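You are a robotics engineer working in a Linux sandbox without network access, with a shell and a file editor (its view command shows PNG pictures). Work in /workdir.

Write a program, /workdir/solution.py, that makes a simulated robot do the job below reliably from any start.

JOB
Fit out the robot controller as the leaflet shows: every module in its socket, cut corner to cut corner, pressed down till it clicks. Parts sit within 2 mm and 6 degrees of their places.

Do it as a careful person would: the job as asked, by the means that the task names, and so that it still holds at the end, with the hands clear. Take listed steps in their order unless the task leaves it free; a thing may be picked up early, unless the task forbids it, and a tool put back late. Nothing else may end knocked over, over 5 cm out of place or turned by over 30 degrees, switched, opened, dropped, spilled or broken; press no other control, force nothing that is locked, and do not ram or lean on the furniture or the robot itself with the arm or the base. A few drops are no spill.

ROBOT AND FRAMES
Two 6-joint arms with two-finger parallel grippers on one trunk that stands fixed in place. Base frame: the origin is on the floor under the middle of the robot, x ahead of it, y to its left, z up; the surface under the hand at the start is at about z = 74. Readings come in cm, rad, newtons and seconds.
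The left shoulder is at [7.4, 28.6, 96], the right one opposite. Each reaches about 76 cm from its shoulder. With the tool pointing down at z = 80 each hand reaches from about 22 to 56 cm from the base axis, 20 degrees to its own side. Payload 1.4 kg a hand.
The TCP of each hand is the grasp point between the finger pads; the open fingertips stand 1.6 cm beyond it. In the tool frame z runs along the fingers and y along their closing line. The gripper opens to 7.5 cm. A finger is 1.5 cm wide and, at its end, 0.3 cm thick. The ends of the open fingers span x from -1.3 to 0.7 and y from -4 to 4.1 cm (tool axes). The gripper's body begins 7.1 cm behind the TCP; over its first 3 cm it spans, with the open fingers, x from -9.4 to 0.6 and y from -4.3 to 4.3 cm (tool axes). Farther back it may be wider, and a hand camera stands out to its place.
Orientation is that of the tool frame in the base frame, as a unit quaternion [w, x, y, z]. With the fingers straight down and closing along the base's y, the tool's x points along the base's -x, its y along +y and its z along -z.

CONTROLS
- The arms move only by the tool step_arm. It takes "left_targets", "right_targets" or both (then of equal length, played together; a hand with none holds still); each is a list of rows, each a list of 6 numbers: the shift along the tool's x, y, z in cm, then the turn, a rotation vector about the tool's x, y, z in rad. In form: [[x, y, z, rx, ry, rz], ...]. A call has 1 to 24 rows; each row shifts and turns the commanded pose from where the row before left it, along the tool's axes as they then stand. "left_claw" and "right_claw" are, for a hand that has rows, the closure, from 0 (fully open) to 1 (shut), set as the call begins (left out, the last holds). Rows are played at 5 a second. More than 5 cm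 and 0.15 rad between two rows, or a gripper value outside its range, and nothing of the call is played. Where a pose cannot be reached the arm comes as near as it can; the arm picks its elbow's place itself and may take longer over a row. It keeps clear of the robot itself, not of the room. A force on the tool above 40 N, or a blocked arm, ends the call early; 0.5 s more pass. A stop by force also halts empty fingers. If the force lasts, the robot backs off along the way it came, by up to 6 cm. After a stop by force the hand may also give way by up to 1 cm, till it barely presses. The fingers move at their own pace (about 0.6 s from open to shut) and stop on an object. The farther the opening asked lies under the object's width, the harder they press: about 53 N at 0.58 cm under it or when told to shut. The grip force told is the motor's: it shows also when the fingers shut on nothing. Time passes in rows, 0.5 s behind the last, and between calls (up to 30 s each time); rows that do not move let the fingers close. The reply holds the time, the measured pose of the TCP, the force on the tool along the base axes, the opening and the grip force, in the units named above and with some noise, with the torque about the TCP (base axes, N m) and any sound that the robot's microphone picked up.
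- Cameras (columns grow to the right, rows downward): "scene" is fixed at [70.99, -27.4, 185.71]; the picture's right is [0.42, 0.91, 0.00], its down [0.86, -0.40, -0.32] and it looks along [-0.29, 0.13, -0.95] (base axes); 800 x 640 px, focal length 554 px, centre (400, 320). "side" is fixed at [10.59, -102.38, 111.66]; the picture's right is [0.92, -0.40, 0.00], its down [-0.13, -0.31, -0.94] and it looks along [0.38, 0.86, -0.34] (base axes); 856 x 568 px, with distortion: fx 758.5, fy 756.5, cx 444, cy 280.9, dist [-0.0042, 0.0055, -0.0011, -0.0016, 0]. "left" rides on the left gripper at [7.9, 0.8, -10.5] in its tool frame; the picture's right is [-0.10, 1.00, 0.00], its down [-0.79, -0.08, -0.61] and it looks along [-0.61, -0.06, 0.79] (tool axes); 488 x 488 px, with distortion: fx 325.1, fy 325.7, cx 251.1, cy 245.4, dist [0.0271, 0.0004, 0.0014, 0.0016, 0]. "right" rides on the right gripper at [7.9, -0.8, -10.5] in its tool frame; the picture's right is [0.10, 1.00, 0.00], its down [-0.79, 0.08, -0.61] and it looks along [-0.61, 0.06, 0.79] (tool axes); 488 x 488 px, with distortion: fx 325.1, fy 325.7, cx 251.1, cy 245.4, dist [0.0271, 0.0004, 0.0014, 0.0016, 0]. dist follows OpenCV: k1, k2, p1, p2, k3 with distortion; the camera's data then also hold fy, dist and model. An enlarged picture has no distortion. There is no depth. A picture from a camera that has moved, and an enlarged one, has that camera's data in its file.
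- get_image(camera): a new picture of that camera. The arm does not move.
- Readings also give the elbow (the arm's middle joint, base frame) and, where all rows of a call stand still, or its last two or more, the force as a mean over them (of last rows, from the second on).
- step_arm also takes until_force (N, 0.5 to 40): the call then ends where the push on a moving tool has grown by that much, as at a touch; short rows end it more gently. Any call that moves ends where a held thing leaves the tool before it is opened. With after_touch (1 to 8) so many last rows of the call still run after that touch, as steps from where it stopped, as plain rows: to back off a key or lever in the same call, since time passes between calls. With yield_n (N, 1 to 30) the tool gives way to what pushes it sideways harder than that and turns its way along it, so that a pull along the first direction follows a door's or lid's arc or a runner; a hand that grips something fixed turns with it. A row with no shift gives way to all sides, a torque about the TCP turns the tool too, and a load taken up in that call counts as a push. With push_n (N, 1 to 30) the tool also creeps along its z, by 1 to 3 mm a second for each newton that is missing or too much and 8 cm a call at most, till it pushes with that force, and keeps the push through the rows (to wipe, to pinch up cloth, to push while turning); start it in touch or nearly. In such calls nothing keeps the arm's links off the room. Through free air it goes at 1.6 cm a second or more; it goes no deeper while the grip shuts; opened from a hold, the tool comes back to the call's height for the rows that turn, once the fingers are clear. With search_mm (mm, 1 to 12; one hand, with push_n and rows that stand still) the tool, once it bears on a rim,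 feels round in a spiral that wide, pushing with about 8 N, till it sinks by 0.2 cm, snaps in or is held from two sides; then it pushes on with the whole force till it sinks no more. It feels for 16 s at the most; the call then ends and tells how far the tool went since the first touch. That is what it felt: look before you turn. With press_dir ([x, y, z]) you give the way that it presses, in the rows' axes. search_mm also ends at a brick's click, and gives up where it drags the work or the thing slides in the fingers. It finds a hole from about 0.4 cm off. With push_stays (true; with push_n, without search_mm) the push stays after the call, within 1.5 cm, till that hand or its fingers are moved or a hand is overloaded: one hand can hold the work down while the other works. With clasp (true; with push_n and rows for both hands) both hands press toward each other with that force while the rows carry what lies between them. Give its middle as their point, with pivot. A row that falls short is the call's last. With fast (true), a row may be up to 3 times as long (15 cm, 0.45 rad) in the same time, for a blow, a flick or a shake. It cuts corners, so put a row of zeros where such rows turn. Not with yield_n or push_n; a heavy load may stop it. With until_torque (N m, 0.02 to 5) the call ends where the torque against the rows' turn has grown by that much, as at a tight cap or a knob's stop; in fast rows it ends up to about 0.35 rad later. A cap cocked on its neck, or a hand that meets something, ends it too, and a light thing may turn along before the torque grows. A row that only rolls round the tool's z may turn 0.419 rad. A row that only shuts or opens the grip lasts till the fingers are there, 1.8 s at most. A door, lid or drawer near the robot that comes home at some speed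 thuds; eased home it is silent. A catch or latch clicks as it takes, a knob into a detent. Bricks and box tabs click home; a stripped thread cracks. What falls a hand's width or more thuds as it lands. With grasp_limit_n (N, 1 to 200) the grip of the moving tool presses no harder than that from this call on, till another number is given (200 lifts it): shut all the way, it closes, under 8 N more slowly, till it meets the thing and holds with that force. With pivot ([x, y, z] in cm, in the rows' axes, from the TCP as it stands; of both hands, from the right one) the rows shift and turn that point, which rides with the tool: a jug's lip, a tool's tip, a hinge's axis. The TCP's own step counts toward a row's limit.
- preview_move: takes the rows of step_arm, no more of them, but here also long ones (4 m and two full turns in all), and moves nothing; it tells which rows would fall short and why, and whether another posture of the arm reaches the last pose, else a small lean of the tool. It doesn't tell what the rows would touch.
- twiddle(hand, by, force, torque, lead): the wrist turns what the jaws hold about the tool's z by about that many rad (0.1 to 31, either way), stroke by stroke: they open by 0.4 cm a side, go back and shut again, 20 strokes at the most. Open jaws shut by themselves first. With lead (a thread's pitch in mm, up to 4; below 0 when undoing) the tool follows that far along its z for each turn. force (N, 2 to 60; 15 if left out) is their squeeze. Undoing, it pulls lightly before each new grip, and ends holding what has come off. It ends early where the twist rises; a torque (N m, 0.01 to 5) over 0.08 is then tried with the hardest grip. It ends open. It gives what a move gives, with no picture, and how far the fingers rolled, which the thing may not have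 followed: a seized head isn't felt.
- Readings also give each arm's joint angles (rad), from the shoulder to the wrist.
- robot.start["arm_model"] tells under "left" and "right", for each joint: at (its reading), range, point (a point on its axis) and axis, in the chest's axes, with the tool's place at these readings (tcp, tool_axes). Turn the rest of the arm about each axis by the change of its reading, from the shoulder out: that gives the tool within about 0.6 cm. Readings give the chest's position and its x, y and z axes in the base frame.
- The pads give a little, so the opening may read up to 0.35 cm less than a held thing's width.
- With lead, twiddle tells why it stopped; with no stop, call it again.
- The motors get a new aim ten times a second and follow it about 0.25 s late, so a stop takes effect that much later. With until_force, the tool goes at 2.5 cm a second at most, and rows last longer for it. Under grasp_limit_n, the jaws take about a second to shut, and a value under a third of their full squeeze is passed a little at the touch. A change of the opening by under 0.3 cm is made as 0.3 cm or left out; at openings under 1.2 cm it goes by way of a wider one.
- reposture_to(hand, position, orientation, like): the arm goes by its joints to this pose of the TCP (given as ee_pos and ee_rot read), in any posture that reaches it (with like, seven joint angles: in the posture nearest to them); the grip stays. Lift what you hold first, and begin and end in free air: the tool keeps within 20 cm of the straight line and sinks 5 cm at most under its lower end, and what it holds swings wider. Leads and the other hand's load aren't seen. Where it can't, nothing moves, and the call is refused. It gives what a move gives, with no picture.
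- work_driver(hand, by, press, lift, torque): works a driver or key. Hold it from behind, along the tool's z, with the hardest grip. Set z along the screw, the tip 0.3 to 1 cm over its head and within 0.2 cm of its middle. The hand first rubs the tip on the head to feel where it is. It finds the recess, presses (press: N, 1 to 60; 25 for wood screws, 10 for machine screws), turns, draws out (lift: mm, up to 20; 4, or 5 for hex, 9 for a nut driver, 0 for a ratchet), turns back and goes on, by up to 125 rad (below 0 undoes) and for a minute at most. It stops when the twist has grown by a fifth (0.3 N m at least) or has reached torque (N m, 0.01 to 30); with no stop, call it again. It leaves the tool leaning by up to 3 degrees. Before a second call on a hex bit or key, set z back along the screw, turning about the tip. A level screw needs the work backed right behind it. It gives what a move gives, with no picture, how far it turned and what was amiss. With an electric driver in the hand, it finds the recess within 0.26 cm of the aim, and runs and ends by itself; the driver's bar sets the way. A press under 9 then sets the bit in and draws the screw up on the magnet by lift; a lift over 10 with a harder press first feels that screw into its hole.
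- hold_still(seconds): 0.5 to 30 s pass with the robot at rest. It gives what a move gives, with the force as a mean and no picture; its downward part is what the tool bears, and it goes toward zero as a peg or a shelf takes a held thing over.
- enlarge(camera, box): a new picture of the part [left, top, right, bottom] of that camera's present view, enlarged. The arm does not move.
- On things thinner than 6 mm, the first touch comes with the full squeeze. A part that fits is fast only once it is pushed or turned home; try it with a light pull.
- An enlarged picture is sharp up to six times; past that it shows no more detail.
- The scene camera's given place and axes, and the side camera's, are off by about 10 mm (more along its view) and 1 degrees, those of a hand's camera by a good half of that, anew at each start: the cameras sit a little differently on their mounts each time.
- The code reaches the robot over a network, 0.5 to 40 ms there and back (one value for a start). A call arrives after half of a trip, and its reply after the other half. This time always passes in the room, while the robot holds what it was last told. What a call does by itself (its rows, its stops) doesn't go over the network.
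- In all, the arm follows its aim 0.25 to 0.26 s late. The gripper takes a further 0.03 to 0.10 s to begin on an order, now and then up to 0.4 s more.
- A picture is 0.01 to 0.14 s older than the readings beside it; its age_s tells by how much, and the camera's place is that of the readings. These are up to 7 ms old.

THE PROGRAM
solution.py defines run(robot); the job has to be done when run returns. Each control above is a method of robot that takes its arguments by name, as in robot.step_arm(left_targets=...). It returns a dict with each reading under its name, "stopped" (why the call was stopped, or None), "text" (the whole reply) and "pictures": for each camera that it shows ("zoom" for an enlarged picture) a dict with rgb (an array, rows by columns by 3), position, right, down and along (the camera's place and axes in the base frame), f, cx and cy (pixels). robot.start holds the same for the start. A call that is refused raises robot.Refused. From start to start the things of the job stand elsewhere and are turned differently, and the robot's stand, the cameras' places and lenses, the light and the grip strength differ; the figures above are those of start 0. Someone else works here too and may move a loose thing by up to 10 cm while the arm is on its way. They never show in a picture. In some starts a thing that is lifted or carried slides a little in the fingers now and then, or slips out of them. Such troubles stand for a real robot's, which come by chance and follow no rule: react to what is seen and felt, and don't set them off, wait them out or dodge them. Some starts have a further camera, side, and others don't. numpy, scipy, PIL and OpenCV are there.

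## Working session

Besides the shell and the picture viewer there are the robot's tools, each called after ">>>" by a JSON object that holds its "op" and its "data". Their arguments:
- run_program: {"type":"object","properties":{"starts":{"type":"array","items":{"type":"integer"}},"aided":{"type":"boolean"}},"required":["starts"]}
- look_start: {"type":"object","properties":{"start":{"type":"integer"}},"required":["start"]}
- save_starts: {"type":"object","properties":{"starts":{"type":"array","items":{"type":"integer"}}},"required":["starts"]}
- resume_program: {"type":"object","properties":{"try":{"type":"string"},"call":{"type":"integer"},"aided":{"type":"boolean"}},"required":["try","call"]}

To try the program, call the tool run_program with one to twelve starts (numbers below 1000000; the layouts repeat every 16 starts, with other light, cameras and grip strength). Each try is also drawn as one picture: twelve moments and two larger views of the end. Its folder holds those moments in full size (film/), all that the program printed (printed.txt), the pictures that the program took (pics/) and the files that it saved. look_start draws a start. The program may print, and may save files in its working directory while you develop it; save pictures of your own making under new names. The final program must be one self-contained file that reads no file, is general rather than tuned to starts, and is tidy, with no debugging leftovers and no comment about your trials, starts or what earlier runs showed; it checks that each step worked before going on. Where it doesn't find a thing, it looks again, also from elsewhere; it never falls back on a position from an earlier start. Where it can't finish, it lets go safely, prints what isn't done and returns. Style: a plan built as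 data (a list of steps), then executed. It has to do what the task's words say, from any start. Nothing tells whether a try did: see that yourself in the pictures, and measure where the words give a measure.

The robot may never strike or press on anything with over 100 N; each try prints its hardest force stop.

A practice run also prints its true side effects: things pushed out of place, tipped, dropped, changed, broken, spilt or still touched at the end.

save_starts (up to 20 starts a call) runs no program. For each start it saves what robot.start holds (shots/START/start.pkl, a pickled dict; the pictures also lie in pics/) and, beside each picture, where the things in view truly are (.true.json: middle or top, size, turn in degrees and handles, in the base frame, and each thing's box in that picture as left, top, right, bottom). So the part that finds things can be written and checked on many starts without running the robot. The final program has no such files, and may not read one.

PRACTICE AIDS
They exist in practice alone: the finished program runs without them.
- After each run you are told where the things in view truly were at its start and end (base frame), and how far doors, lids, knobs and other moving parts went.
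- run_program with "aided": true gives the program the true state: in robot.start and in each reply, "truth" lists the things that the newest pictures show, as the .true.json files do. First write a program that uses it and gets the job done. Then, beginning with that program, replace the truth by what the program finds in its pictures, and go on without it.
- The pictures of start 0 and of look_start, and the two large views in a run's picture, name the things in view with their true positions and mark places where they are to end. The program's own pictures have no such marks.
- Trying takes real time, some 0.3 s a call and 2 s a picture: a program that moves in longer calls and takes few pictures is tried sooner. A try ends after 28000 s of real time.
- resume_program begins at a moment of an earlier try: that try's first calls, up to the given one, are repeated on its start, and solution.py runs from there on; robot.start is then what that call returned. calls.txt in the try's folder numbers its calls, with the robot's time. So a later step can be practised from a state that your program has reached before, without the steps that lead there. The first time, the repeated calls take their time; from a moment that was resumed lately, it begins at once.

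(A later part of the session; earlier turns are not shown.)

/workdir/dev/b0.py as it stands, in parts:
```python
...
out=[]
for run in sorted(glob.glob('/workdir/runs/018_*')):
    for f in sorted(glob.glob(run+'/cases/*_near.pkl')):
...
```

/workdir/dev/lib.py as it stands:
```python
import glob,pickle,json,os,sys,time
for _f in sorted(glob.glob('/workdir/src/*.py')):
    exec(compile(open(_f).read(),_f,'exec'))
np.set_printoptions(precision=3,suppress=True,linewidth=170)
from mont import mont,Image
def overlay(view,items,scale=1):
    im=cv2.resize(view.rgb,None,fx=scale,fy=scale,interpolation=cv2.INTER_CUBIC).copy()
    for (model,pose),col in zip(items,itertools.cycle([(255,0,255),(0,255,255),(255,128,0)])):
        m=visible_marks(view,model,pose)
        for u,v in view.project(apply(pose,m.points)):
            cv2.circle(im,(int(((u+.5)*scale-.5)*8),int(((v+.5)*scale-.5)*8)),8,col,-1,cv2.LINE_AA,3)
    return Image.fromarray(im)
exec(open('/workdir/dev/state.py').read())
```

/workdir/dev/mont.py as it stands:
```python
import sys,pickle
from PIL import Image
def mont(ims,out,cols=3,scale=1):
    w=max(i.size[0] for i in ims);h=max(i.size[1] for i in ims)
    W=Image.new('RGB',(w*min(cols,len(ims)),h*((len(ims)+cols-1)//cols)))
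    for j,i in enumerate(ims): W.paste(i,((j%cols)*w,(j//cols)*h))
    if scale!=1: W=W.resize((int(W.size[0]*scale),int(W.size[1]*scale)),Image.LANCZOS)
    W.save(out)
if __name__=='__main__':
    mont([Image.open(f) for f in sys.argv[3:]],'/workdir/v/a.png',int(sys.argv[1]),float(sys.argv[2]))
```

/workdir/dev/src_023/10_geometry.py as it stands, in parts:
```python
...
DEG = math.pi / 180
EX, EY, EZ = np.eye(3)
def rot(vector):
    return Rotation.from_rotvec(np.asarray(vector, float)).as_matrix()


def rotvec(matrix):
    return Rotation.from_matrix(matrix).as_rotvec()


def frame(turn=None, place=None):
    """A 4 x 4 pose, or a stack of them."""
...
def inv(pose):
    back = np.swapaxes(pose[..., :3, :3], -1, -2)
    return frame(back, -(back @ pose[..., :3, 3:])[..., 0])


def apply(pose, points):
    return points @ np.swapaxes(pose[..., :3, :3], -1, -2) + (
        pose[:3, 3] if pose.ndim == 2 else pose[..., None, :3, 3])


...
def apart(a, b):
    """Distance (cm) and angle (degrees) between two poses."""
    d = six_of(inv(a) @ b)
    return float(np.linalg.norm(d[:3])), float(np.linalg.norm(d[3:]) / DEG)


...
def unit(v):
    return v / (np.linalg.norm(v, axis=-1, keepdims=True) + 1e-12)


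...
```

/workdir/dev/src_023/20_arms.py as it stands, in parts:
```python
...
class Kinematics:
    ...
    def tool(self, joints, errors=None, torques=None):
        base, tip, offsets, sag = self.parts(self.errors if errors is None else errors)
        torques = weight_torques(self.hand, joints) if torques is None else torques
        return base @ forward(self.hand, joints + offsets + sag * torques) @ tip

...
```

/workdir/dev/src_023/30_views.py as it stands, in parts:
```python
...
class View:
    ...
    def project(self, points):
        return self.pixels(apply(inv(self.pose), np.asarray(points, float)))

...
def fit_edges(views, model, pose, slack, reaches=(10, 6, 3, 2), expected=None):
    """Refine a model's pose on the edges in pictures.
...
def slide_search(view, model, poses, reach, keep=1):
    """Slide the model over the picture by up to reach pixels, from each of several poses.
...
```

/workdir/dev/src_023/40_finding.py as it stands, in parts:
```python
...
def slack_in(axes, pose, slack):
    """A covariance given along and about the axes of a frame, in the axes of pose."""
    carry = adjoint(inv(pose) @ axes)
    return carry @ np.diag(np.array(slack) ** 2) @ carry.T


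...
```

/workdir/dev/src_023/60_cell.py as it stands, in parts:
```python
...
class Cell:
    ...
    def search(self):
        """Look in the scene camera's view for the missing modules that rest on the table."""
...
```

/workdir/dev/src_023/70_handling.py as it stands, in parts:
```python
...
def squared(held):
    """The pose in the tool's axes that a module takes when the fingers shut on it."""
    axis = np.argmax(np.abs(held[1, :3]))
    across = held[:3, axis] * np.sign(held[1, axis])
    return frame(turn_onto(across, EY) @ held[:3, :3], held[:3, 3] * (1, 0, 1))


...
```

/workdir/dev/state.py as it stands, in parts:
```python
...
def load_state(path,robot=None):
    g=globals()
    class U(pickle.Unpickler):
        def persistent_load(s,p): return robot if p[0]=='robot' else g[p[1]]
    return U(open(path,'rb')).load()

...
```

View /workdir/v/a.png

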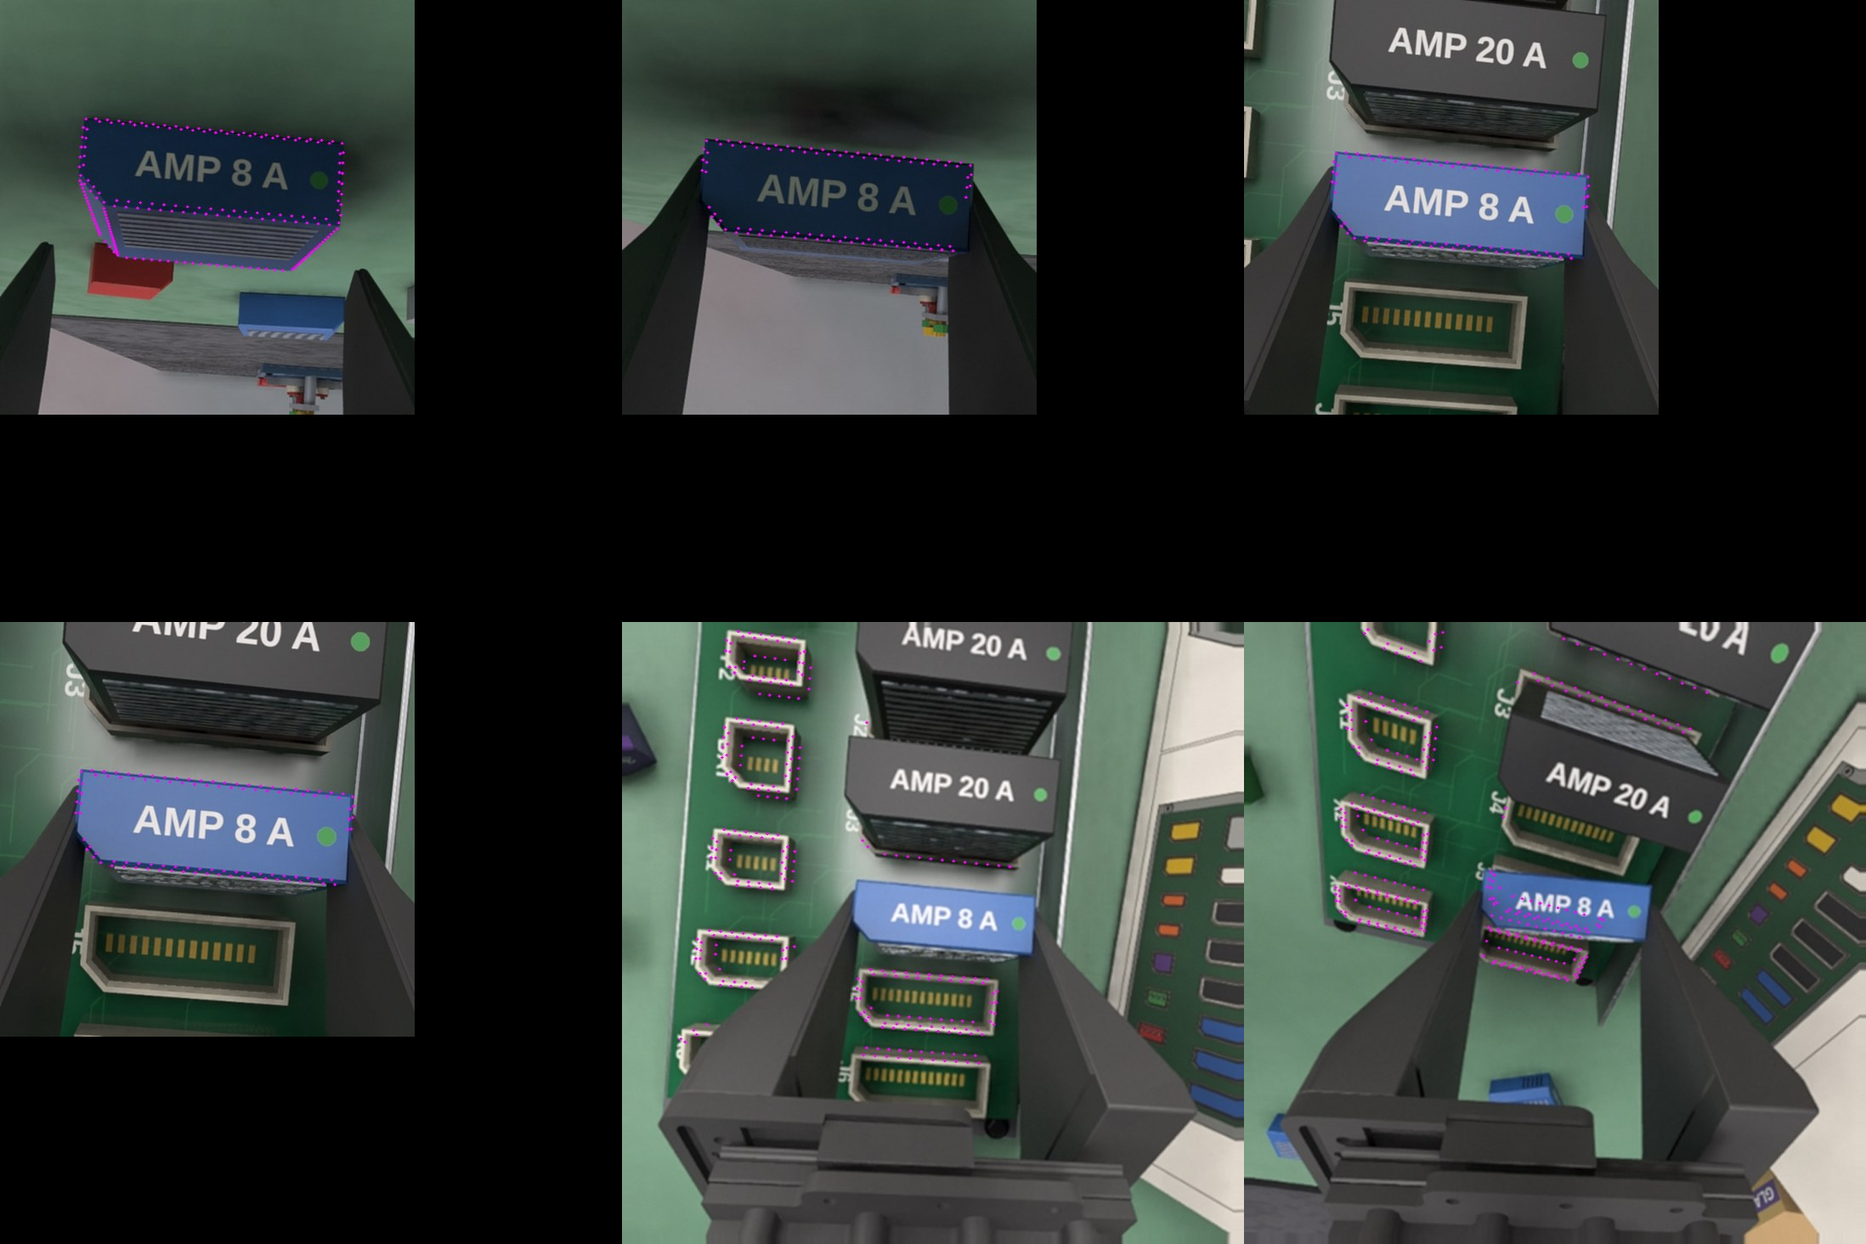

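```bash
cd /workdir/dev; cat > r9.py <<'E'
from lib import *
def recs(d):
    f=open(d+'/rec.pkl','rb');out=[]
    while 1:
        try: out.append(pickle.load(f))
        except EOFError: return out
R=recs('/workdir/runs/023_start112')
for n in range(580,592):
    name,kw,e=R[n-1]
    if 'right_ee_pos' in e: print(n,name,len(kw.get('right_targets',[])),kw.get('right_claw'),e['right_ee_pos'],e['right_opening'],e.get('right_contact_force'), np.round(np.sum(np.array(kw.get('right_targets',[[0]*6]))[:,:3],0),1))
E
python r9.py; cd ../runs; for d in 018_* 021_* 023_*; do awk -v d=$d '/PLAN/{p=$0; sub(/ q .*/,"",p); sub(/.*PLAN /,"",p); sub(/\(.*\)[^ ]* yaw[-0-9]* /,"",p)} / held /{s=$0; sub(/.*\] \[/,"",s); sub(/\].*/,"",s); n=split(s,a," "); if (a[2]>2.5||a[2]<-2.5) {t=$0; sub(/ y .*/,"",t); sub(/  held [a-z ]*/,"",t); print d, t, "|", p}}' $d/log.txt; done | cut -c1-170
```

```text
580 step_arm 16 None [53.77, -18.67, 80.9] 5.92 [-2.3, 0.8, 8.5] [-0.2 -0.2 -0.3]
581 step_arm 20 None [53.79, -18.74, 80.89] 5.92 [0.3, 0.5, 8.4] [-0.3 -0.3 -0.4]
582 step_arm 24 None [53.64, -18.54, 81.18] 5.92 [-2.2, 0.8, 1.7] [-0.3 -0.3 -0.5]
583 step_arm 2 None [53.82, -18.51, 81.17] 5.92 [-4.8, 2.4, 2.5] [-0.   0.3 -0.4]
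584 step_arm 2 0.10666666666666669 [53.89, -19.1, 80.48] 6.73 [-0.5, -0.2, 0.1] [0. 0. 0.]
585 step_arm 7 None [53.65, -18.9, 82.56] 6.73 [0.8, -0.8, -0.2] [ 1.9  0.2 -2.5]
587 step_arm 10 1.0 [53.91, -18.41, 83.81] 5.92 [1.6, -0.7, -0.6] [ 2.   0.2 -0. ]
588 step_arm 2 None [53.9, -18.41, 83.81] 5.92 [1.4, -0.2, 0.1] [0. 0. 0.]
589 reposture_to 0 None [53.78, -18.24, 84.91] 5.92 [-1.3, 1.1, -0.9] [0 0 0]
590 step_arm 1 None [53.85, -18.29, 85.01] 5.92 [3.5, 1.1, -0.7] [0. 0. 0.]
018_start11 [204 298] 0.84 123 off [0.85 0.01 0.79] [ 0.01 -3.75  0.07] | left power supply z90 -> (59.0,54.0,77.60)-y/0 yaw-90
018_start11 [265 371] STOPPED stopped in row 11 (left hand): the held thing left the tool; the commanded pose is now the measured one | left power supply x20 -> PSU
018_start12 [768 983] STOPPED stopped in row 7 (right hand): the held thing left the tool; the commanded pose is now the measured one | right small amplifier y40 -> (38.0
018_start13 [198 269] STOPPED stopped in row 7 (left hand): the held thing left the tool; the commanded pose is now the measured one | left power supply x40 -> PSU
018_start13 [1213 1484] 0.9 99 off [0.19 0.   0.15] [ 0.18  8.   -0.24] | right green terminal block y40 -> (35.0,-12.0,75.50)+z/0 yaw-90
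018_start13 [1215 1490] STOPPED stopped in row 10 (right hand): the held thing left the tool; the commanded pose is now the measured one | right green terminal block y40 
018_start14 [207 287] 0.88 125 off [-0.02 -0.01  0.3 ] [ 0.03 -2.68  0.01] | right processor module z90 -> (26.0,0.0,75.00)+x/0 yaw-90
018_start14 [304 394] STOPPED stopped in row 4 (left hand): the held thing left the tool; the commanded pose is now the measured one | left large amplifier z90 -> (32.0,3
018_start14 [561 733] 0.96 141 off [-0.05 -0.    0.46] [ 0.21 -8.66 -0.37] | right small amplifier z90 -> (32.0,3.0,75.00)+x/0 yaw150
018_start14 [589 762] STOPPED stopped in row 10 (right hand): the held thing left the tool; the commanded pose is now the measured one | right small amplifier y40 -> J4
018_start15 [208 295] 0.98 131 off [0.34 0.01 0.6 ] [-0.02 -2.94  0.03] | right processor module y55 -> (32.0,18.0,77.20)+z/0 yaw-120
018_start15 [347 459] STOPPED stopped in row 14 (left hand): the held thing left the tool; the commanded pose is now the measured one | left large amplifier y40 -> (32.0,
018_start15 [729 896] STOPPED stopped in row 14 (right hand): the held thing left the tool; the commanded pose is now the measured one | right safety relay y40 -> (35.0,-
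018_start2 [212 288] 0.47 160 off [-1.06 -0.01  0.82] [0.04 3.34 0.08] | left power supply y45 -> (38.0,18.0,77.20)+z/0 yaw-120
018_start2 [473 606] STOPPED stopped in row 5 (left hand): the held thing left the tool; the commanded pose is now the measured one | left large amplifier x45 -> J2
018_start2 [494 628] STOPPED stopped in row 7 (left hand): the held thing left the tool; the commanded pose is now the measured one | left large amplifier x45 -> J2
018_start2 [557 702] 0.91 112 off [0.18 0.01 0.57] [-0.41 -5.38  0.4 ] | left large amplifier x45 -> J2
018_start2 [844 1047] 0.96 154 off [ 0.09 -0.    0.33] [ 0.53 -3.36 -0.3 ] | right small amplifier y110 -> (41.0,-12.0,75.00)+x/0 yaw-0
018_start2 [874 1079] 0.97 145 off [-0.07  0.01  0.12] [-0.01 -2.8   0.16] | right small amplifier y60 -> (44.0,-6.0,76.80)+z/0 yaw-150
018_start2 [1007 1224] STOPPED stopped in row 8 (left hand): the held thing left the tool; the commanded pose is now the measured one | left safety relay z90 -> (41.0,-3.
018_start2 [1416 1681] STOPPED stopped in row 1 (right hand): the held thing left the tool; the commanded pose is now the measured one | right green terminal block x10 ->
018_start3 [391 549] 0.89 149 off [ 0.5  -0.    0.61] [-0.1   3.73  0.16] | left large amplifier y40 -> (32.0,3.0,77.50)+z/0 yaw-120
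018_start3 [608 809] 0.97 132 off [ 0.01  0.   -0.1 ] [-0.05 -2.68 -0.02] | left safety relay y55 -> (32.0,-12.0,76.10)+z/0 yaw-150
018_start5 [724 909] 0.75 143 off [-0.41  0.02  0.52] [ -0.18 -16.4    0.38] | left safety relay y55 -> (35.0,6.0,76.10)+z/0 yaw150
018_start5 [1099 1310] 0.87 94 off [ 0.03 -0.   -0.01] [ 0.02  4.93 -0.09] | left green terminal block y40 -> (35.0,3.0,75.50)+z/0 yaw-120
018_start5 [2214 2421] 0.61 125 off [ 0.22  0.   -0.56] [ 0.2  -2.79  0.07] | left green terminal block x20 -> X1
018_start6 [1063 1333] STOPPED stopped in row 6 (right hand): the held thing left the tool; the commanded pose is now the measured one | right backup battery y55 -> (38.0
018_start7 [374 486] 0.61 143 off [-0.13  0.01 -0.2 ] [-0.07 -3.5   0.09] | right large amplifier y40 -> J2
018_start7 [462 601] 0.59 145 off [-0.11  0.   -0.11] [-0.09 -3.25  0.12] | right large amplifier y40 -> J3
018_start9 [164 239] STOPPED stopped in row 8 (left hand): the held thing left the tool; the commanded pose is now the measured one | left power supply x45 -> PSU
018_start9 [436 555] STOPPED stopped in row 6 (left hand): the held thing left the tool; the commanded pose is now the measured one | left large amplifier y40 -> (35.0,15
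018_start9 [494 624] 0.89 115 off [0.17 0.01 0.37] [-0.05 -3.15  0.26] | left large amplifier x45 -> J2
018_start9 [632 787] 0.93 98 off [ 0.13 -0.01  0.11] [0.05 4.03 0.33] | right small amplifier y40 -> J4
021_start19 [403 546] STOPPED stopped in row 15 (left hand): the held thing left the tool; the commanded pose is now the measured one | left large amplifier y40 -> (35.0,
021_start20 [741 937] 0.84 94 off [ 0.06 -0.01 -0.03] [ 0.02  3.01 -0.01] | left safety relay y40 -> (35.0,9.0,76.10)+z/0 yaw-120
021_start22 [158 248] 0.57 118 off [-0.69  0.01  0.12] [-0.6   6.28  0.56] | left large amplifier z90 -> (26.0,30.0,77.60)-y/0 yaw60
021_start22 [162 255] 0.95 149 off [0.74 0.01 0.02] [ 0.15 -6.24 -0.58] | left large amplifier z90 -> (26.0,30.0,77.60)-y/0 yaw60
021_start22 [1396 1746] 0.83 104 off [0.06 0.   0.07] [-0.05  3.85 -0.02] | right grey terminal block y40 -> X3
021_start23 [381 503] 0.64 146 off [-0.03  0.   -0.25] [ 0.01 -3.05 -0.02] | right large amplifier y40 -> J2
021_start23 [460 606] 0.74 140 off [-0.17 -0.   -0.07] [-0.02 -3.1   0.07] | right large amplifier y40 -> J3
021_start29 [448 614] STOPPED stopped in row 5 (right hand): the held thing left the tool; the commanded pose is now the measured one | right large amplifier z90 -> (26.0
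021_start30 [320 443] 0.97 117 off [ 0.   -0.    0.33] [ 0.14 -2.8  -0.08] | left large amplifier z90 -> (35.0,3.0,75.30)+x/0 yaw180
021_start30 [588 822] STOPPED stopped in row 6 (right hand): the held thing left the tool; the commanded pose is now the measured one | right small amplifier z90 -> (35.0
021_start30 [662 924] 0.88 96 off [ 0.11 -0.03  0.58] [-0.02  8.77  0.65] | right small amplifier y40 -> J4
021_start31 [467 634] STOPPED stopped in row 14 (left hand): the held thing left the tool; the commanded pose is now the measured one | left large amplifier z90 -> (26.0,
021_start31 [541 740] 0.83 131 off [-0.02  0.02  0.2 ] [-0.23 -2.98  0.29] | left large amplifier x20 -> J3
021_start31 [1036 1308] STOPPED stopped in row 18 (left hand): the held thing left the tool; the commanded pose is now the measured one | left fuse carrier z90 -> (35.0,1
021_start31 [1277 1628] STOPPED stopped in row 13 (right hand): the held thing left the tool; the commanded pose is now the measured one | right green terminal block y40 
023_start108 [254 379] 0.9 105 off [ 0.16 -0.    0.13] [-0.06  4.13  0.24] | right processor module y40 -> (38.0,-9.0,77.20)+z/0 yaw-90
023_start108 [361 509] STOPPED stopped in row 8 (left hand): the held thing left the tool; the commanded pose is now the measured one | left large amplifier x45 -> J1
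023_start108 [407 594] 0.96 114 off [-0.06 -0.01  0.6 ] [ 0.34 -2.69 -0.13] | left large amplifier x0 -> (41.0,9.0,77.50)+z/0 yaw-30
023_start108 [656 902] STOPPED stopped in row 5 (right hand): the held thing left the tool; the commanded pose is now the measured one | right large amplifier x40 -> J3
023_start108 [736 1029] STOPPED stopped in row 7 (right hand): the held thing left the tool; the commanded pose is now the measured one | right small amplifier y40 -> J4
023_start108 [989 1387] STOPPED stopped in row 4 (right hand): the held thing left the tool; the commanded pose is now the measured one | right small amplifier x20 -> J6
023_start108 [1236 1730] 0.95 147 off [-0.56 -0.    0.66] [ -0.02 -13.66   0.05] | left safety relay y55 -> (41.0,9.0,76.10)+z/0 yaw150
023_start108 [1802 2358] 0.91 107 off [ 0.04 -0.    0.07] [-0.02  2.94  0.01] | right grey terminal block y40 -> X3
023_start109 [1393 1781] 0.89 103 off [0.03 0.   0.09] [0.03 2.97 0.03] | right grey terminal block y40 -> X3
023_start112 [152 246] 0.95 111 off [-0.11 -0.    0.45] [ 0.11 -3.35 -0.01] | left power supply z90 -> (44.0,24.0,77.60)-y/0 yaw-120
023_start112 [347 502] 0.81 112 off [ 0.21 -0.01  0.53] [ 0.04  9.34 -0.08] | right large amplifier y50 -> (47.0,-36.0,77.50)+z/0 yaw-90
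023_start112 [451 632] 0.78 133 off [ 0.05 -0.01  0.55] [ 0.01 -3.    0.03] | right large amplifier x10 -> J3
023_start112 [487 671] 0.88 101 off [ 0.13 -0.02  0.26] [-0.21  8.3   0.28] | right small amplifier y45 -> J4
023_start112 [698 907] STOPPED stopped in row 4 (right hand): the held thing left the tool; the commanded pose is now the measured one | right small amplifier y40 -> J5
023_start112 [739 980] STOPPED stopped in row 7 (right hand): the held thing left the tool; the commanded pose is now the measured one | right small amplifier y40 -> J5
023_start112 [855 1157] STOPPED stopped in row 7 (right hand): the held thing left the tool; the commanded pose is now the measured one | right small amplifier z90 -> (35
023_start113 [174 310] STOPPED stopped in row 10 (left hand): the held thing left the tool; the commanded pose is now the measured one | left power supply z90 -> (32.0,-1
023_start113 [534 772] 0.9 144 off [-0.04 -0.    0.41] [ 0.02 -4.14  0.02] | left large amplifier z90 -> (32.0,30.0,77.60)-y/0 yaw120
023_start113 [964 1324] 0.96 158 off [0.   0.01 0.14] [-0.05 -3.89  0.31] | left safety relay z90 -> (35.0,6.0,75.10)+x/0 yaw90
023_start114 [197 316] STOPPED stopped in row 7 (left hand): the held thing left the tool; the commanded pose is now the measured one | left power supply z90 -> (62.0,30.
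023_start114 [416 614] 0.9 130 off [ 0.21 -0.01  0.54] [ 0.02 -3.09 -0.13] | left large amplifier x35 -> J1
023_start114 [944 1255] STOPPED stopped in row 15 (left hand): the held thing left the tool; the commanded pose is now the measured one | left safety relay z90 -> (41.0,-
023_start116 [437 571] 0.76 123 off [0.01 0.   0.28] [ 0.97 -3.76  0.27] | left large amplifier x45 -> J3
023_start116 [748 941] STOPPED stopped in row 16 (left hand): the held thing left the tool; the commanded pose is now the measured one | left safety relay y0 -> K2
023_start117 [1254 1531] 0.93 121 off [0.03 0.01 0.08] [-0.19  2.81  0.02] | right grey terminal block y40 -> X3
```

```bash
cd /workdir/dev; cat ed.py; cat lib.py; cat state.py | head -60; grep -n "tamps" ../src/*
```

```text
def sub(f,a,b):
    f='/workdir/src/'+f;s=open(f).read();assert s.count(a)==1,(f,s.count(a),a);open(f,'w').write(s.replace(a,b))
def span(f,a,b,new):
    f='/workdir/src/'+f;s=open(f).read();i=s.index(a);j=s.index(b,i+1) if b else len(s);open(f,'w').write(s[:i]+new+s[j:])
import glob,pickle,json,os,sys,time
for _f in sorted(glob.glob('/workdir/src/*.py')):
    exec(compile(open(_f).read(),_f,'exec'))
np.set_printoptions(precision=3,suppress=True,linewidth=170)
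from mont import mont,Image
def overlay(view,items,scale=1):
    im=cv2.resize(view.rgb,None,fx=scale,fy=scale,interpolation=cv2.INTER_CUBIC).copy()
    for (model,pose),col in zip(items,itertools.cycle([(255,0,255),(0,255,255),(255,128,0)])):
        m=visible_marks(view,model,pose)
        for u,v in view.project(apply(pose,m.points)):
            cv2.circle(im,(int(((u+.5)*scale-.5)*8),int(((v+.5)*scale-.5)*8)),8,col,-1,cv2.LINE_AA,3)
    return Image.fromarray(im)
exec(open('/workdir/dev/state.py').read())
import pickle,io
def brief(p):
    a=np.argmax(np.abs(p[2,:3]));b=(a+1)%3
    return f"({p[0,3]:.1f},{p[1,3]:.1f},{p[2,3]:.2f}){'-+'[int(p[2,a]>0)]}{'xyz'[a]}/{math.acos(min(1,abs(p[2,a])))/DEG:.0f} yaw{math.atan2(p[1,b],p[0,b])/DEG:.0f}"
def _restore_view(d,jpg):
    v=View.__new__(View);v.__dict__.update(d);v.rgb=cv2.imdecode(jpg,1);v.image=cv2.GaussianBlur(v.rgb.astype(np.float32),(0,0),0.7);return v
def dump_state(obj,path):
    g=globals();names={id(v):k for k,v in g.items() if k.isupper() and k!='G' and type(v).__name__ in('Kind','Solid','BoardModel','LeafletModel')}
    class P(pickle.Pickler):
        def persistent_id(s,o):
            if id(o) in names: return ('g',names[id(o)])
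            if type(o).__name__=='Tap': return ('robot',)
            if isinstance(o,type) and g.get(o.__name__) is o and o.__module__ in(g.get('__name__'),'builtins'): return ('g',o.__name__)
            if o is _restore_view: return ('g','_restore_view')
            if o is _make: return ('g','_make')
        def reducer_override(s,o):
            if isinstance(o,View): return _restore_view,({k:v for k,v in o.__dict__.items() if k not in('rgb','image')},cv2.imencode('.png',o.rgb)[1])
            if not isinstance(o,type) and g.get(type(o).__name__) is type(o) and hasattr(o,'__dict__') and type(o).__module__ in(g.get('__name__'),'builtins'): return _make,(type(o),),o.__dict__
            return NotImplemented
    with open(path,'wb') as f: P(f).dump(obj)
def _make(t): return t.__new__(t)
def load_state(path,robot=None):
    g=globals()
    class U(pickle.Unpickler):
        def persistent_load(s,p): return robot if p[0]=='robot' else g[p[1]]
    return U(open(path,'rb')).load()

KINDS=(PSU,CPU,LARGE_AMP,SMALL_AMP,RELAY,FUSE,BATTERY,GREEN,RED,GREY)
_vi=View.__init__
def _vinit(v,picture,pose=None):
    keep={};blur=cv2.GaussianBlur
    def spy(im,*a): keep['rgb']=im;return blur(im,*a)
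    cv2.GaussianBlur=spy
    try: _vi(v,picture,pose)
    finally: cv2.GaussianBlur=blur
    v.rgb=keep['rgb'].astype(np.uint8)
View.__init__=_vinit
_take=Hand.take
def _take2(h,reply): _take(h,reply);h.force=np.array(reply[h.name+'_contact_force'])
Hand.take=_take2
../src/50_planning.py:223:                return None if part.home or part.tamps > 3 else self.tamping(part)
../src/60_cell.py:22:    tamps: int = 0
../src/70_handling.py:220:        part.home, part.tamps = self.press(hand, tool, tip) == "home", part.tamps + 1
```

```bash
cd /workdir/dev; cat > h5.py <<'E'
from lib import *
import re
# all hypotheses of find_held for the logged cases that moved
def hyps(view, tool, kind, held, reach):
    sight = unit((held[:3, 3] - apply(inv(tool), view.pose[:3, 3])) * (1, 0, 1))
    pixels = view.f / np.linalg.norm((tool @ held)[:3, 3] - view.pose[:3, 3])
    guesses = [tool @ frame(rot(angle * DEG * EY), depth * min(reach, 1) * sight) @ held
               for angle in np.arange(-12 * reach, 12 * reach + 1, 3) for depth in (-1, -0.5, 0, 0.5, 1)]
    def refined(pose, slide, turn):
        pose = tool @ squared(inv(tool) @ pose)
        return fit_edges([view], kind, pose, slack_in(tool, pose, (slide, 0.05, slide, 0.008, turn, 0.008)),(12, 8, 6, 4, 3, 2))
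    places = [pose for _, pose in slide_search(view, kind, guesses, reach * pixels)[:5]]
    fits = [refined(tool @ held, 0.15, 0.008)] + [refined(pose, 1, 0.1) for pose in places]
    fits += [refined(frame((tool @ held)[:3, :3], pose[:3, 3]), 0.5, 0.008) for pose in places[:2]]
    out=[]
    for f in fits:
        h=inv(tool)@f.pose;far,turn=apart(h,held)
        out.append((f.support,f.count,far,turn,rotvec(h[:3,:3]@held[:3,:3].T)[1]/DEG,*(h[:3,3]-held[:3,3])[[0,2]]))
    return np.array(out)
res={}
for d in sorted(glob.glob('/workdir/runs/018_*')+glob.glob('/workdir/runs/021_*')+glob.glob('/workdir/runs/023_*')):
    plan=''
    for l in open(d+'/log.txt'):
        if 'PLAN' in l: plan=re.sub(r' q .*','',l.split('PLAN')[1]).strip()
        m=re.match(r'\[(\d+) \d+\]   held .* off \[(.*?)\] \[(.*?)\]',l)
        if m:
            o=np.array(m[2].split(),float);r=np.array(m[3].split(),float)
            f=f'{d}/cases/{int(m[1]):04d}_held.pkl'
            if (np.linalg.norm(o)>0.15 or abs(r[1])>0.8) and os.path.exists(f):
                a=load_state(f);res[d[14:],int(m[1])]=(hyps(*a[:5]),a[4],a[2].name,plan)
pickle.dump(res,open('h5.pkl','wb'));print(len(res))
E
time python h5.py
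cat > h6.py <<'E'
import pickle,numpy as np,re
np.set_printoptions(precision=2,suppress=True,linewidth=170)
res=pickle.load(open('h5.pkl','rb'));n=0
for k,(H,reach,name,plan) in res.items():
    s,c,far,turn=H.T[:4];trust=0.03 if reach>2 else 0.2
    pen=np.minimum(trust,0.25*far+0.035*turn)
    old=np.argmax(s-pen);new=np.argmax(s*np.minimum(1,c/c[0])-pen)
    if abs(H[old,4]-H[new,4])>0.7 or np.abs(H[old,5:]-H[new,5:]).max()>0.08:
        print(k[0],k[1],name[:9],re.search(r' [xyz]\d+ ',plan)[0],'prior',H[0,:2],'old',H[old,[0,1,4,5,6]],'new',H[new,[0,1,4,5,6]])
E
python h6.py
```

```text
369
018_start12 565 large amp  y40  prior [  0.79 107.  ] old [  0.89 103.    -0.02  -0.31   0.47] new [  0.9  141.    -1.19  -0.32   0.34]
018_start13 1213 green ter  y40  prior [  0.71 100.  ] old [ 0.9  99.    8.    0.19  0.15] new [  0.71 100.    -0.07   0.01  -0.03]
018_start14 891 safety re  y40  prior [  0.67 118.  ] old [ 0.9  96.   -0.92  0.06 -0.14] new [  0.89 113.     0.42  -0.17   0.35]
018_start2 212 power sup  y45  prior [  0.24 183.  ] old [  0.47 160.     3.34  -1.06   0.82] new [  0.24 183.     0.04  -0.05  -0.08]
018_start4 699 safety re  y40  prior [  0.76 118.  ] old [ 0.89 96.    2.38  0.04  0.1 ] new [  0.76 118.    -0.01  -0.01   0.02]
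018_start5 1099 green ter  y40  prior [  0.53 116.  ] old [ 0.87 94.    4.93  0.03 -0.01] new [  0.53 116.    -0.05  -0.    -0.01]
018_start9 632 small amp  y40  prior [  0.55 127.  ] old [ 0.93 98.    4.03  0.13  0.11] new [  0.94 138.    10.69   0.39   0.27]
018_start9 842 safety re  y40  prior [ 0.65 93.  ] old [ 0.78 89.    0.01 -0.02  0.43] new [  0.86 108.    -0.98  -0.42   0.84]
021_start20 741 safety re  y40  prior [  0.76 115.  ] old [ 0.84 94.    3.01  0.06 -0.03] new [  0.76 115.    -0.4   -0.    -0.14]
021_start22 1396 grey term  y40  prior [  0.67 121.  ] old [  0.83 104.     3.85   0.06   0.07] new [  0.67 121.     0.03  -0.     0.01]
021_start23 745 small amp  y40  prior [  0.88 133.  ] old [  0.94 102.     0.82   0.04   0.01] new [  0.88 133.     0.11   0.     0.01]
021_start23 808 small amp  y40  prior [  0.71 142.  ] old [  0.88 117.     1.75   0.02  -0.02] new [  0.72 142.     0.63   0.05   0.02]
021_start30 662 small amp  y40  prior [  0.68 131.  ] old [ 0.88 96.    8.77  0.11  0.58] new [  0.68 131.     0.15  -0.05   0.08]
023_start108 254 processor  y40  prior [  0.44 136.  ] old [  0.9  105.     4.13   0.16   0.13] new [  0.73 130.     1.03  -0.37   0.76]
023_start108 1798 grey term  y40  prior [  0.87 125.  ] old [  0.9  108.     1.29   0.01   0.05] new [  0.87 125.    -0.33   0.03  -0.07]
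023_start108 1802 grey term  y40  prior [  0.56 124.  ] old [  0.91 107.     2.94   0.04   0.07] new [  0.82 122.     0.79  -0.1    0.21]
023_start109 236 processor  y40  prior [  0.81 134.  ] old [  0.85 132.    -0.23  -0.15   0.23] new [  0.81 134.     0.06  -0.06   0.11]
023_start109 1393 grey term  y40  prior [  0.73 121.  ] old [  0.89 103.     2.97   0.03   0.09] new [  0.73 121.    -0.13  -0.01   0.02]
023_start110 134 power sup  y45  prior [  0.8 160. ] old [  0.83 135.     0.5   -0.1    0.15] new [  0.86 160.     1.55  -0.07   0.2 ]
023_start112 347 large amp  y50  prior [  0.4 168. ] old [  0.81 112.     9.34   0.21   0.53] new [  0.79 146.     8.02   0.21   0.38]
023_start112 487 small amp  y45  prior [  0.69 154.  ] old [  0.88 101.     8.3    0.13   0.26] new [  0.69 154.     0.72  -0.11   0.04]
023_start116 716 safety re  y40  prior [  0.69 117.  ] old [ 0.88 99.    1.65  0.09 -0.03] new [  0.76 121.    -0.16   0.06  -0.09]
023_start119 587 small amp  y40  prior [ 0.55 99.  ] old [ 0.65 94.   -0.   -0.13  0.14] new [  0.67 103.     0.19   0.21  -0.18]
real	1m24.536s
user	1m19.660s
sys	0m4.004s
```

```bash
cd /workdir/dev; cat > h7.py <<'E'
from lib import *
res=pickle.load(open('h5.pkl','rb'));ims=[]
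for run,n in [a.split(':') for a in sys.argv[1:]]:
    n=int(n);H,reach,name,plan=res[run,n];view,tool,kind,held,reach=load_state(f'/workdir/runs/{run}/cases/{n:04d}_held.pkl')[:5]
    s,c,far,turn=H.T[:4];pen=np.minimum(0.2,0.25*far+0.035*turn)
    print(run,n);print(H[:,[0,1,4,5,6]])
    items=[]
    for i in (np.argmax(s-pen),np.argmax(s*np.minimum(1,c/c[0])-pen)):
        p=frame(rot(H[i,4]*DEG*EY)@held[:3,:3],held[:3,3]+(H[i,5],0,H[i,6]));items.append((kind,tool@p))
    px=view.project(apply(tool@held,kind.body.corners));c0=(px.min(0)+px.max(0))/2*2
    view.rgb=np.uint8(255*(view.rgb/255.)**0.6)
    ims.append(overlay(view,items,2).crop((int(c0[0]-380),int(c0[1]-190),int(c0[0]+380),int(c0[1]+190))))
mont(ims,'/workdir/v/a.png',2,1)
E
python h7.py 023_start112:487 023_start112:347 021_start30:662 018_start9:632 023_start108:254 023_start109:1393 | head -30
```

```text
023_start112 487
[[  0.691 154.      0.723  -0.114   0.037]
 [  0.876 101.      8.304   0.131   0.258]
 [  0.874 102.      8.332   0.134   0.256]
 [  0.8   135.      4.649   0.099  -0.006]
 [  0.873 102.      8.839   0.149   0.275]
 [  0.796 134.      4.656   0.103  -0.012]
 [  0.434 151.      0.121   0.268   0.12 ]
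 [  0.404 150.      0.021   0.189   0.223]]
023_start112 347
[[  0.401 168.     -0.016  -0.058   0.035]
 [  0.807 107.      8.894   0.009   0.838]
 [  0.788 146.      8.028   0.216   0.376]
 [  0.788 146.      8.023   0.215   0.379]
 [  0.787 146.      8.031   0.217   0.375]
 [  0.807 112.      9.342   0.213   0.531]
 [  0.495 164.     -0.144   0.473   0.624]
 [  0.33  161.      0.022   0.321   0.47 ]]
021_start30 662
[[  0.683 131.      0.147  -0.051   0.079]
 [  0.757 126.      2.183  -0.546   1.172]
 [  0.828  90.      5.069  -0.352   1.079]
 [  0.83   90.      4.511  -0.367   1.054]
 [  0.879  96.      8.768   0.107   0.577]
 [  0.808  90.      8.578  -0.225   1.18 ]
 [  0.61  129.     -0.009  -0.264   0.791]
 [  0.524 152.      0.013  -0.08    0.702]]
018_start9 632
[[  0.55  127.      0.307  -0.057   0.11 ]
 [  0.928  98.      6.323   0.206   0.183]
```

View /workdir/v/a.png

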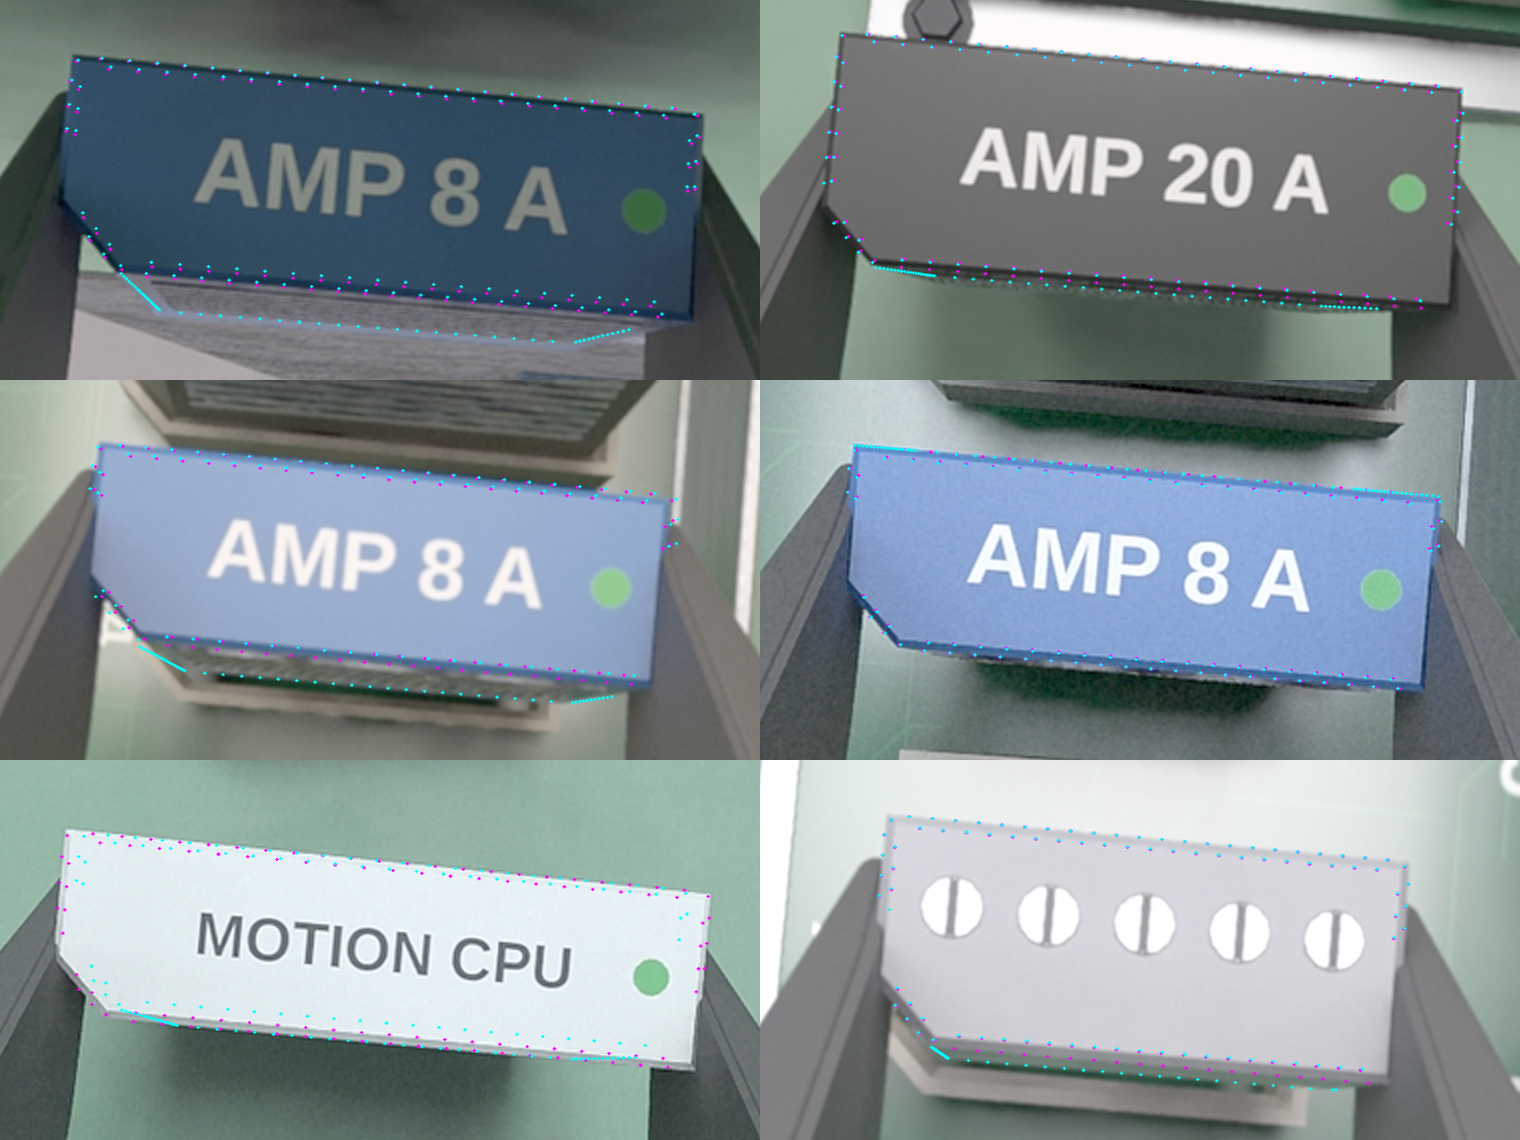

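```bash
cd /workdir/dev; cat > h6.py <<'E'
import pickle,numpy as np,re
np.set_printoptions(precision=2,suppress=True,linewidth=170)
res=pickle.load(open('h5.pkl','rb'));n=0
for k,(H,reach,name,plan) in res.items():
    s,c,far,turn=H.T[:4];trust=0.03 if reach>2 else 0.2
    m=s-np.minimum(trust,0.25*far+0.035*turn)
    old=np.argmax(m);new=old if m[old]-s[old]*(1-min(1,c[old]/c[0])**.5)>m[0] else 0
    if abs(H[old,4]-H[new,4])>0.7 or np.abs(H[old,5:]-H[new,5:]).max()>0.08:
        print(k[0],k[1],name[:9],re.search(r' [xyz]\d+ ',plan)[0],'old',H[old,[0,1,4,5,6]],'new',H[new,[0,1,4,5,6]])
E
python h6.py; cd ../runs; for d in 018_* 020_* 021_* 023_*; do awk '/PLAN/{if(s~/^o|^t|^s/)print g, s; s="";g=$0;sub(/ ->.*/,"",g);sub(/.* /,"",g)} /PRESS/{s=s substr($4,1,1)} END{if(s~/^o|^t|^s/)print g, s}' $d/log.txt; done | sed -E 's/^([xyz])[0-9]+/\1/' | sort | uniq -c; for d in 018_* 021_* 023_*; do grep PLAN $d/log.txt | grep -E -- "-> [A-Z]" | sed -E 's/.* ([xyz])[0-9]+ ->.*/\1/'; done | sort | uniq -c
```

```text
018_start12 565 large amp  y40  old [  0.89 103.    -0.02  -0.31   0.47] new [  0.79 107.    -0.08  -0.15   0.16]
018_start13 1213 green ter  y40  old [ 0.9  99.    8.    0.19  0.15] new [  0.71 100.    -0.07   0.01  -0.03]
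018_start4 699 safety re  y40  old [ 0.89 96.    2.38  0.04  0.1 ] new [  0.76 118.    -0.01  -0.01   0.02]
021_start20 741 safety re  y40  old [ 0.84 94.    3.01  0.06 -0.03] new [  0.76 115.    -0.4   -0.    -0.14]
021_start22 1396 grey term  y40  old [  0.83 104.     3.85   0.06   0.07] new [  0.67 121.     0.03  -0.     0.01]
021_start23 745 small amp  y40  old [  0.94 102.     0.82   0.04   0.01] new [  0.88 133.     0.11   0.     0.01]
021_start30 662 small amp  y40  old [ 0.88 96.    8.77  0.11  0.58] new [  0.68 131.     0.15  -0.05   0.08]
023_start108 1798 grey term  y40  old [  0.9  108.     1.29   0.01   0.05] new [  0.87 125.    -0.33   0.03  -0.07]
023_start109 236 processor  y40  old [  0.85 132.    -0.23  -0.15   0.23] new [  0.81 134.     0.06  -0.06   0.11]
023_start109 1393 grey term  y40  old [  0.89 103.     2.97   0.03   0.09] new [  0.73 121.    -0.13  -0.01   0.02]
023_start112 487 small amp  y45  old [  0.88 101.     8.3    0.13   0.26] new [  0.69 154.     0.72  -0.11   0.04]
      4 J4 t
      8 x oh
      2 x oooh
      6 x oooooo
      8 y oh
      2 y oooh
      1 y oooooh
     10 y oooooo
      1 y ooooos
      1 y t
    272 x
    306 y
```

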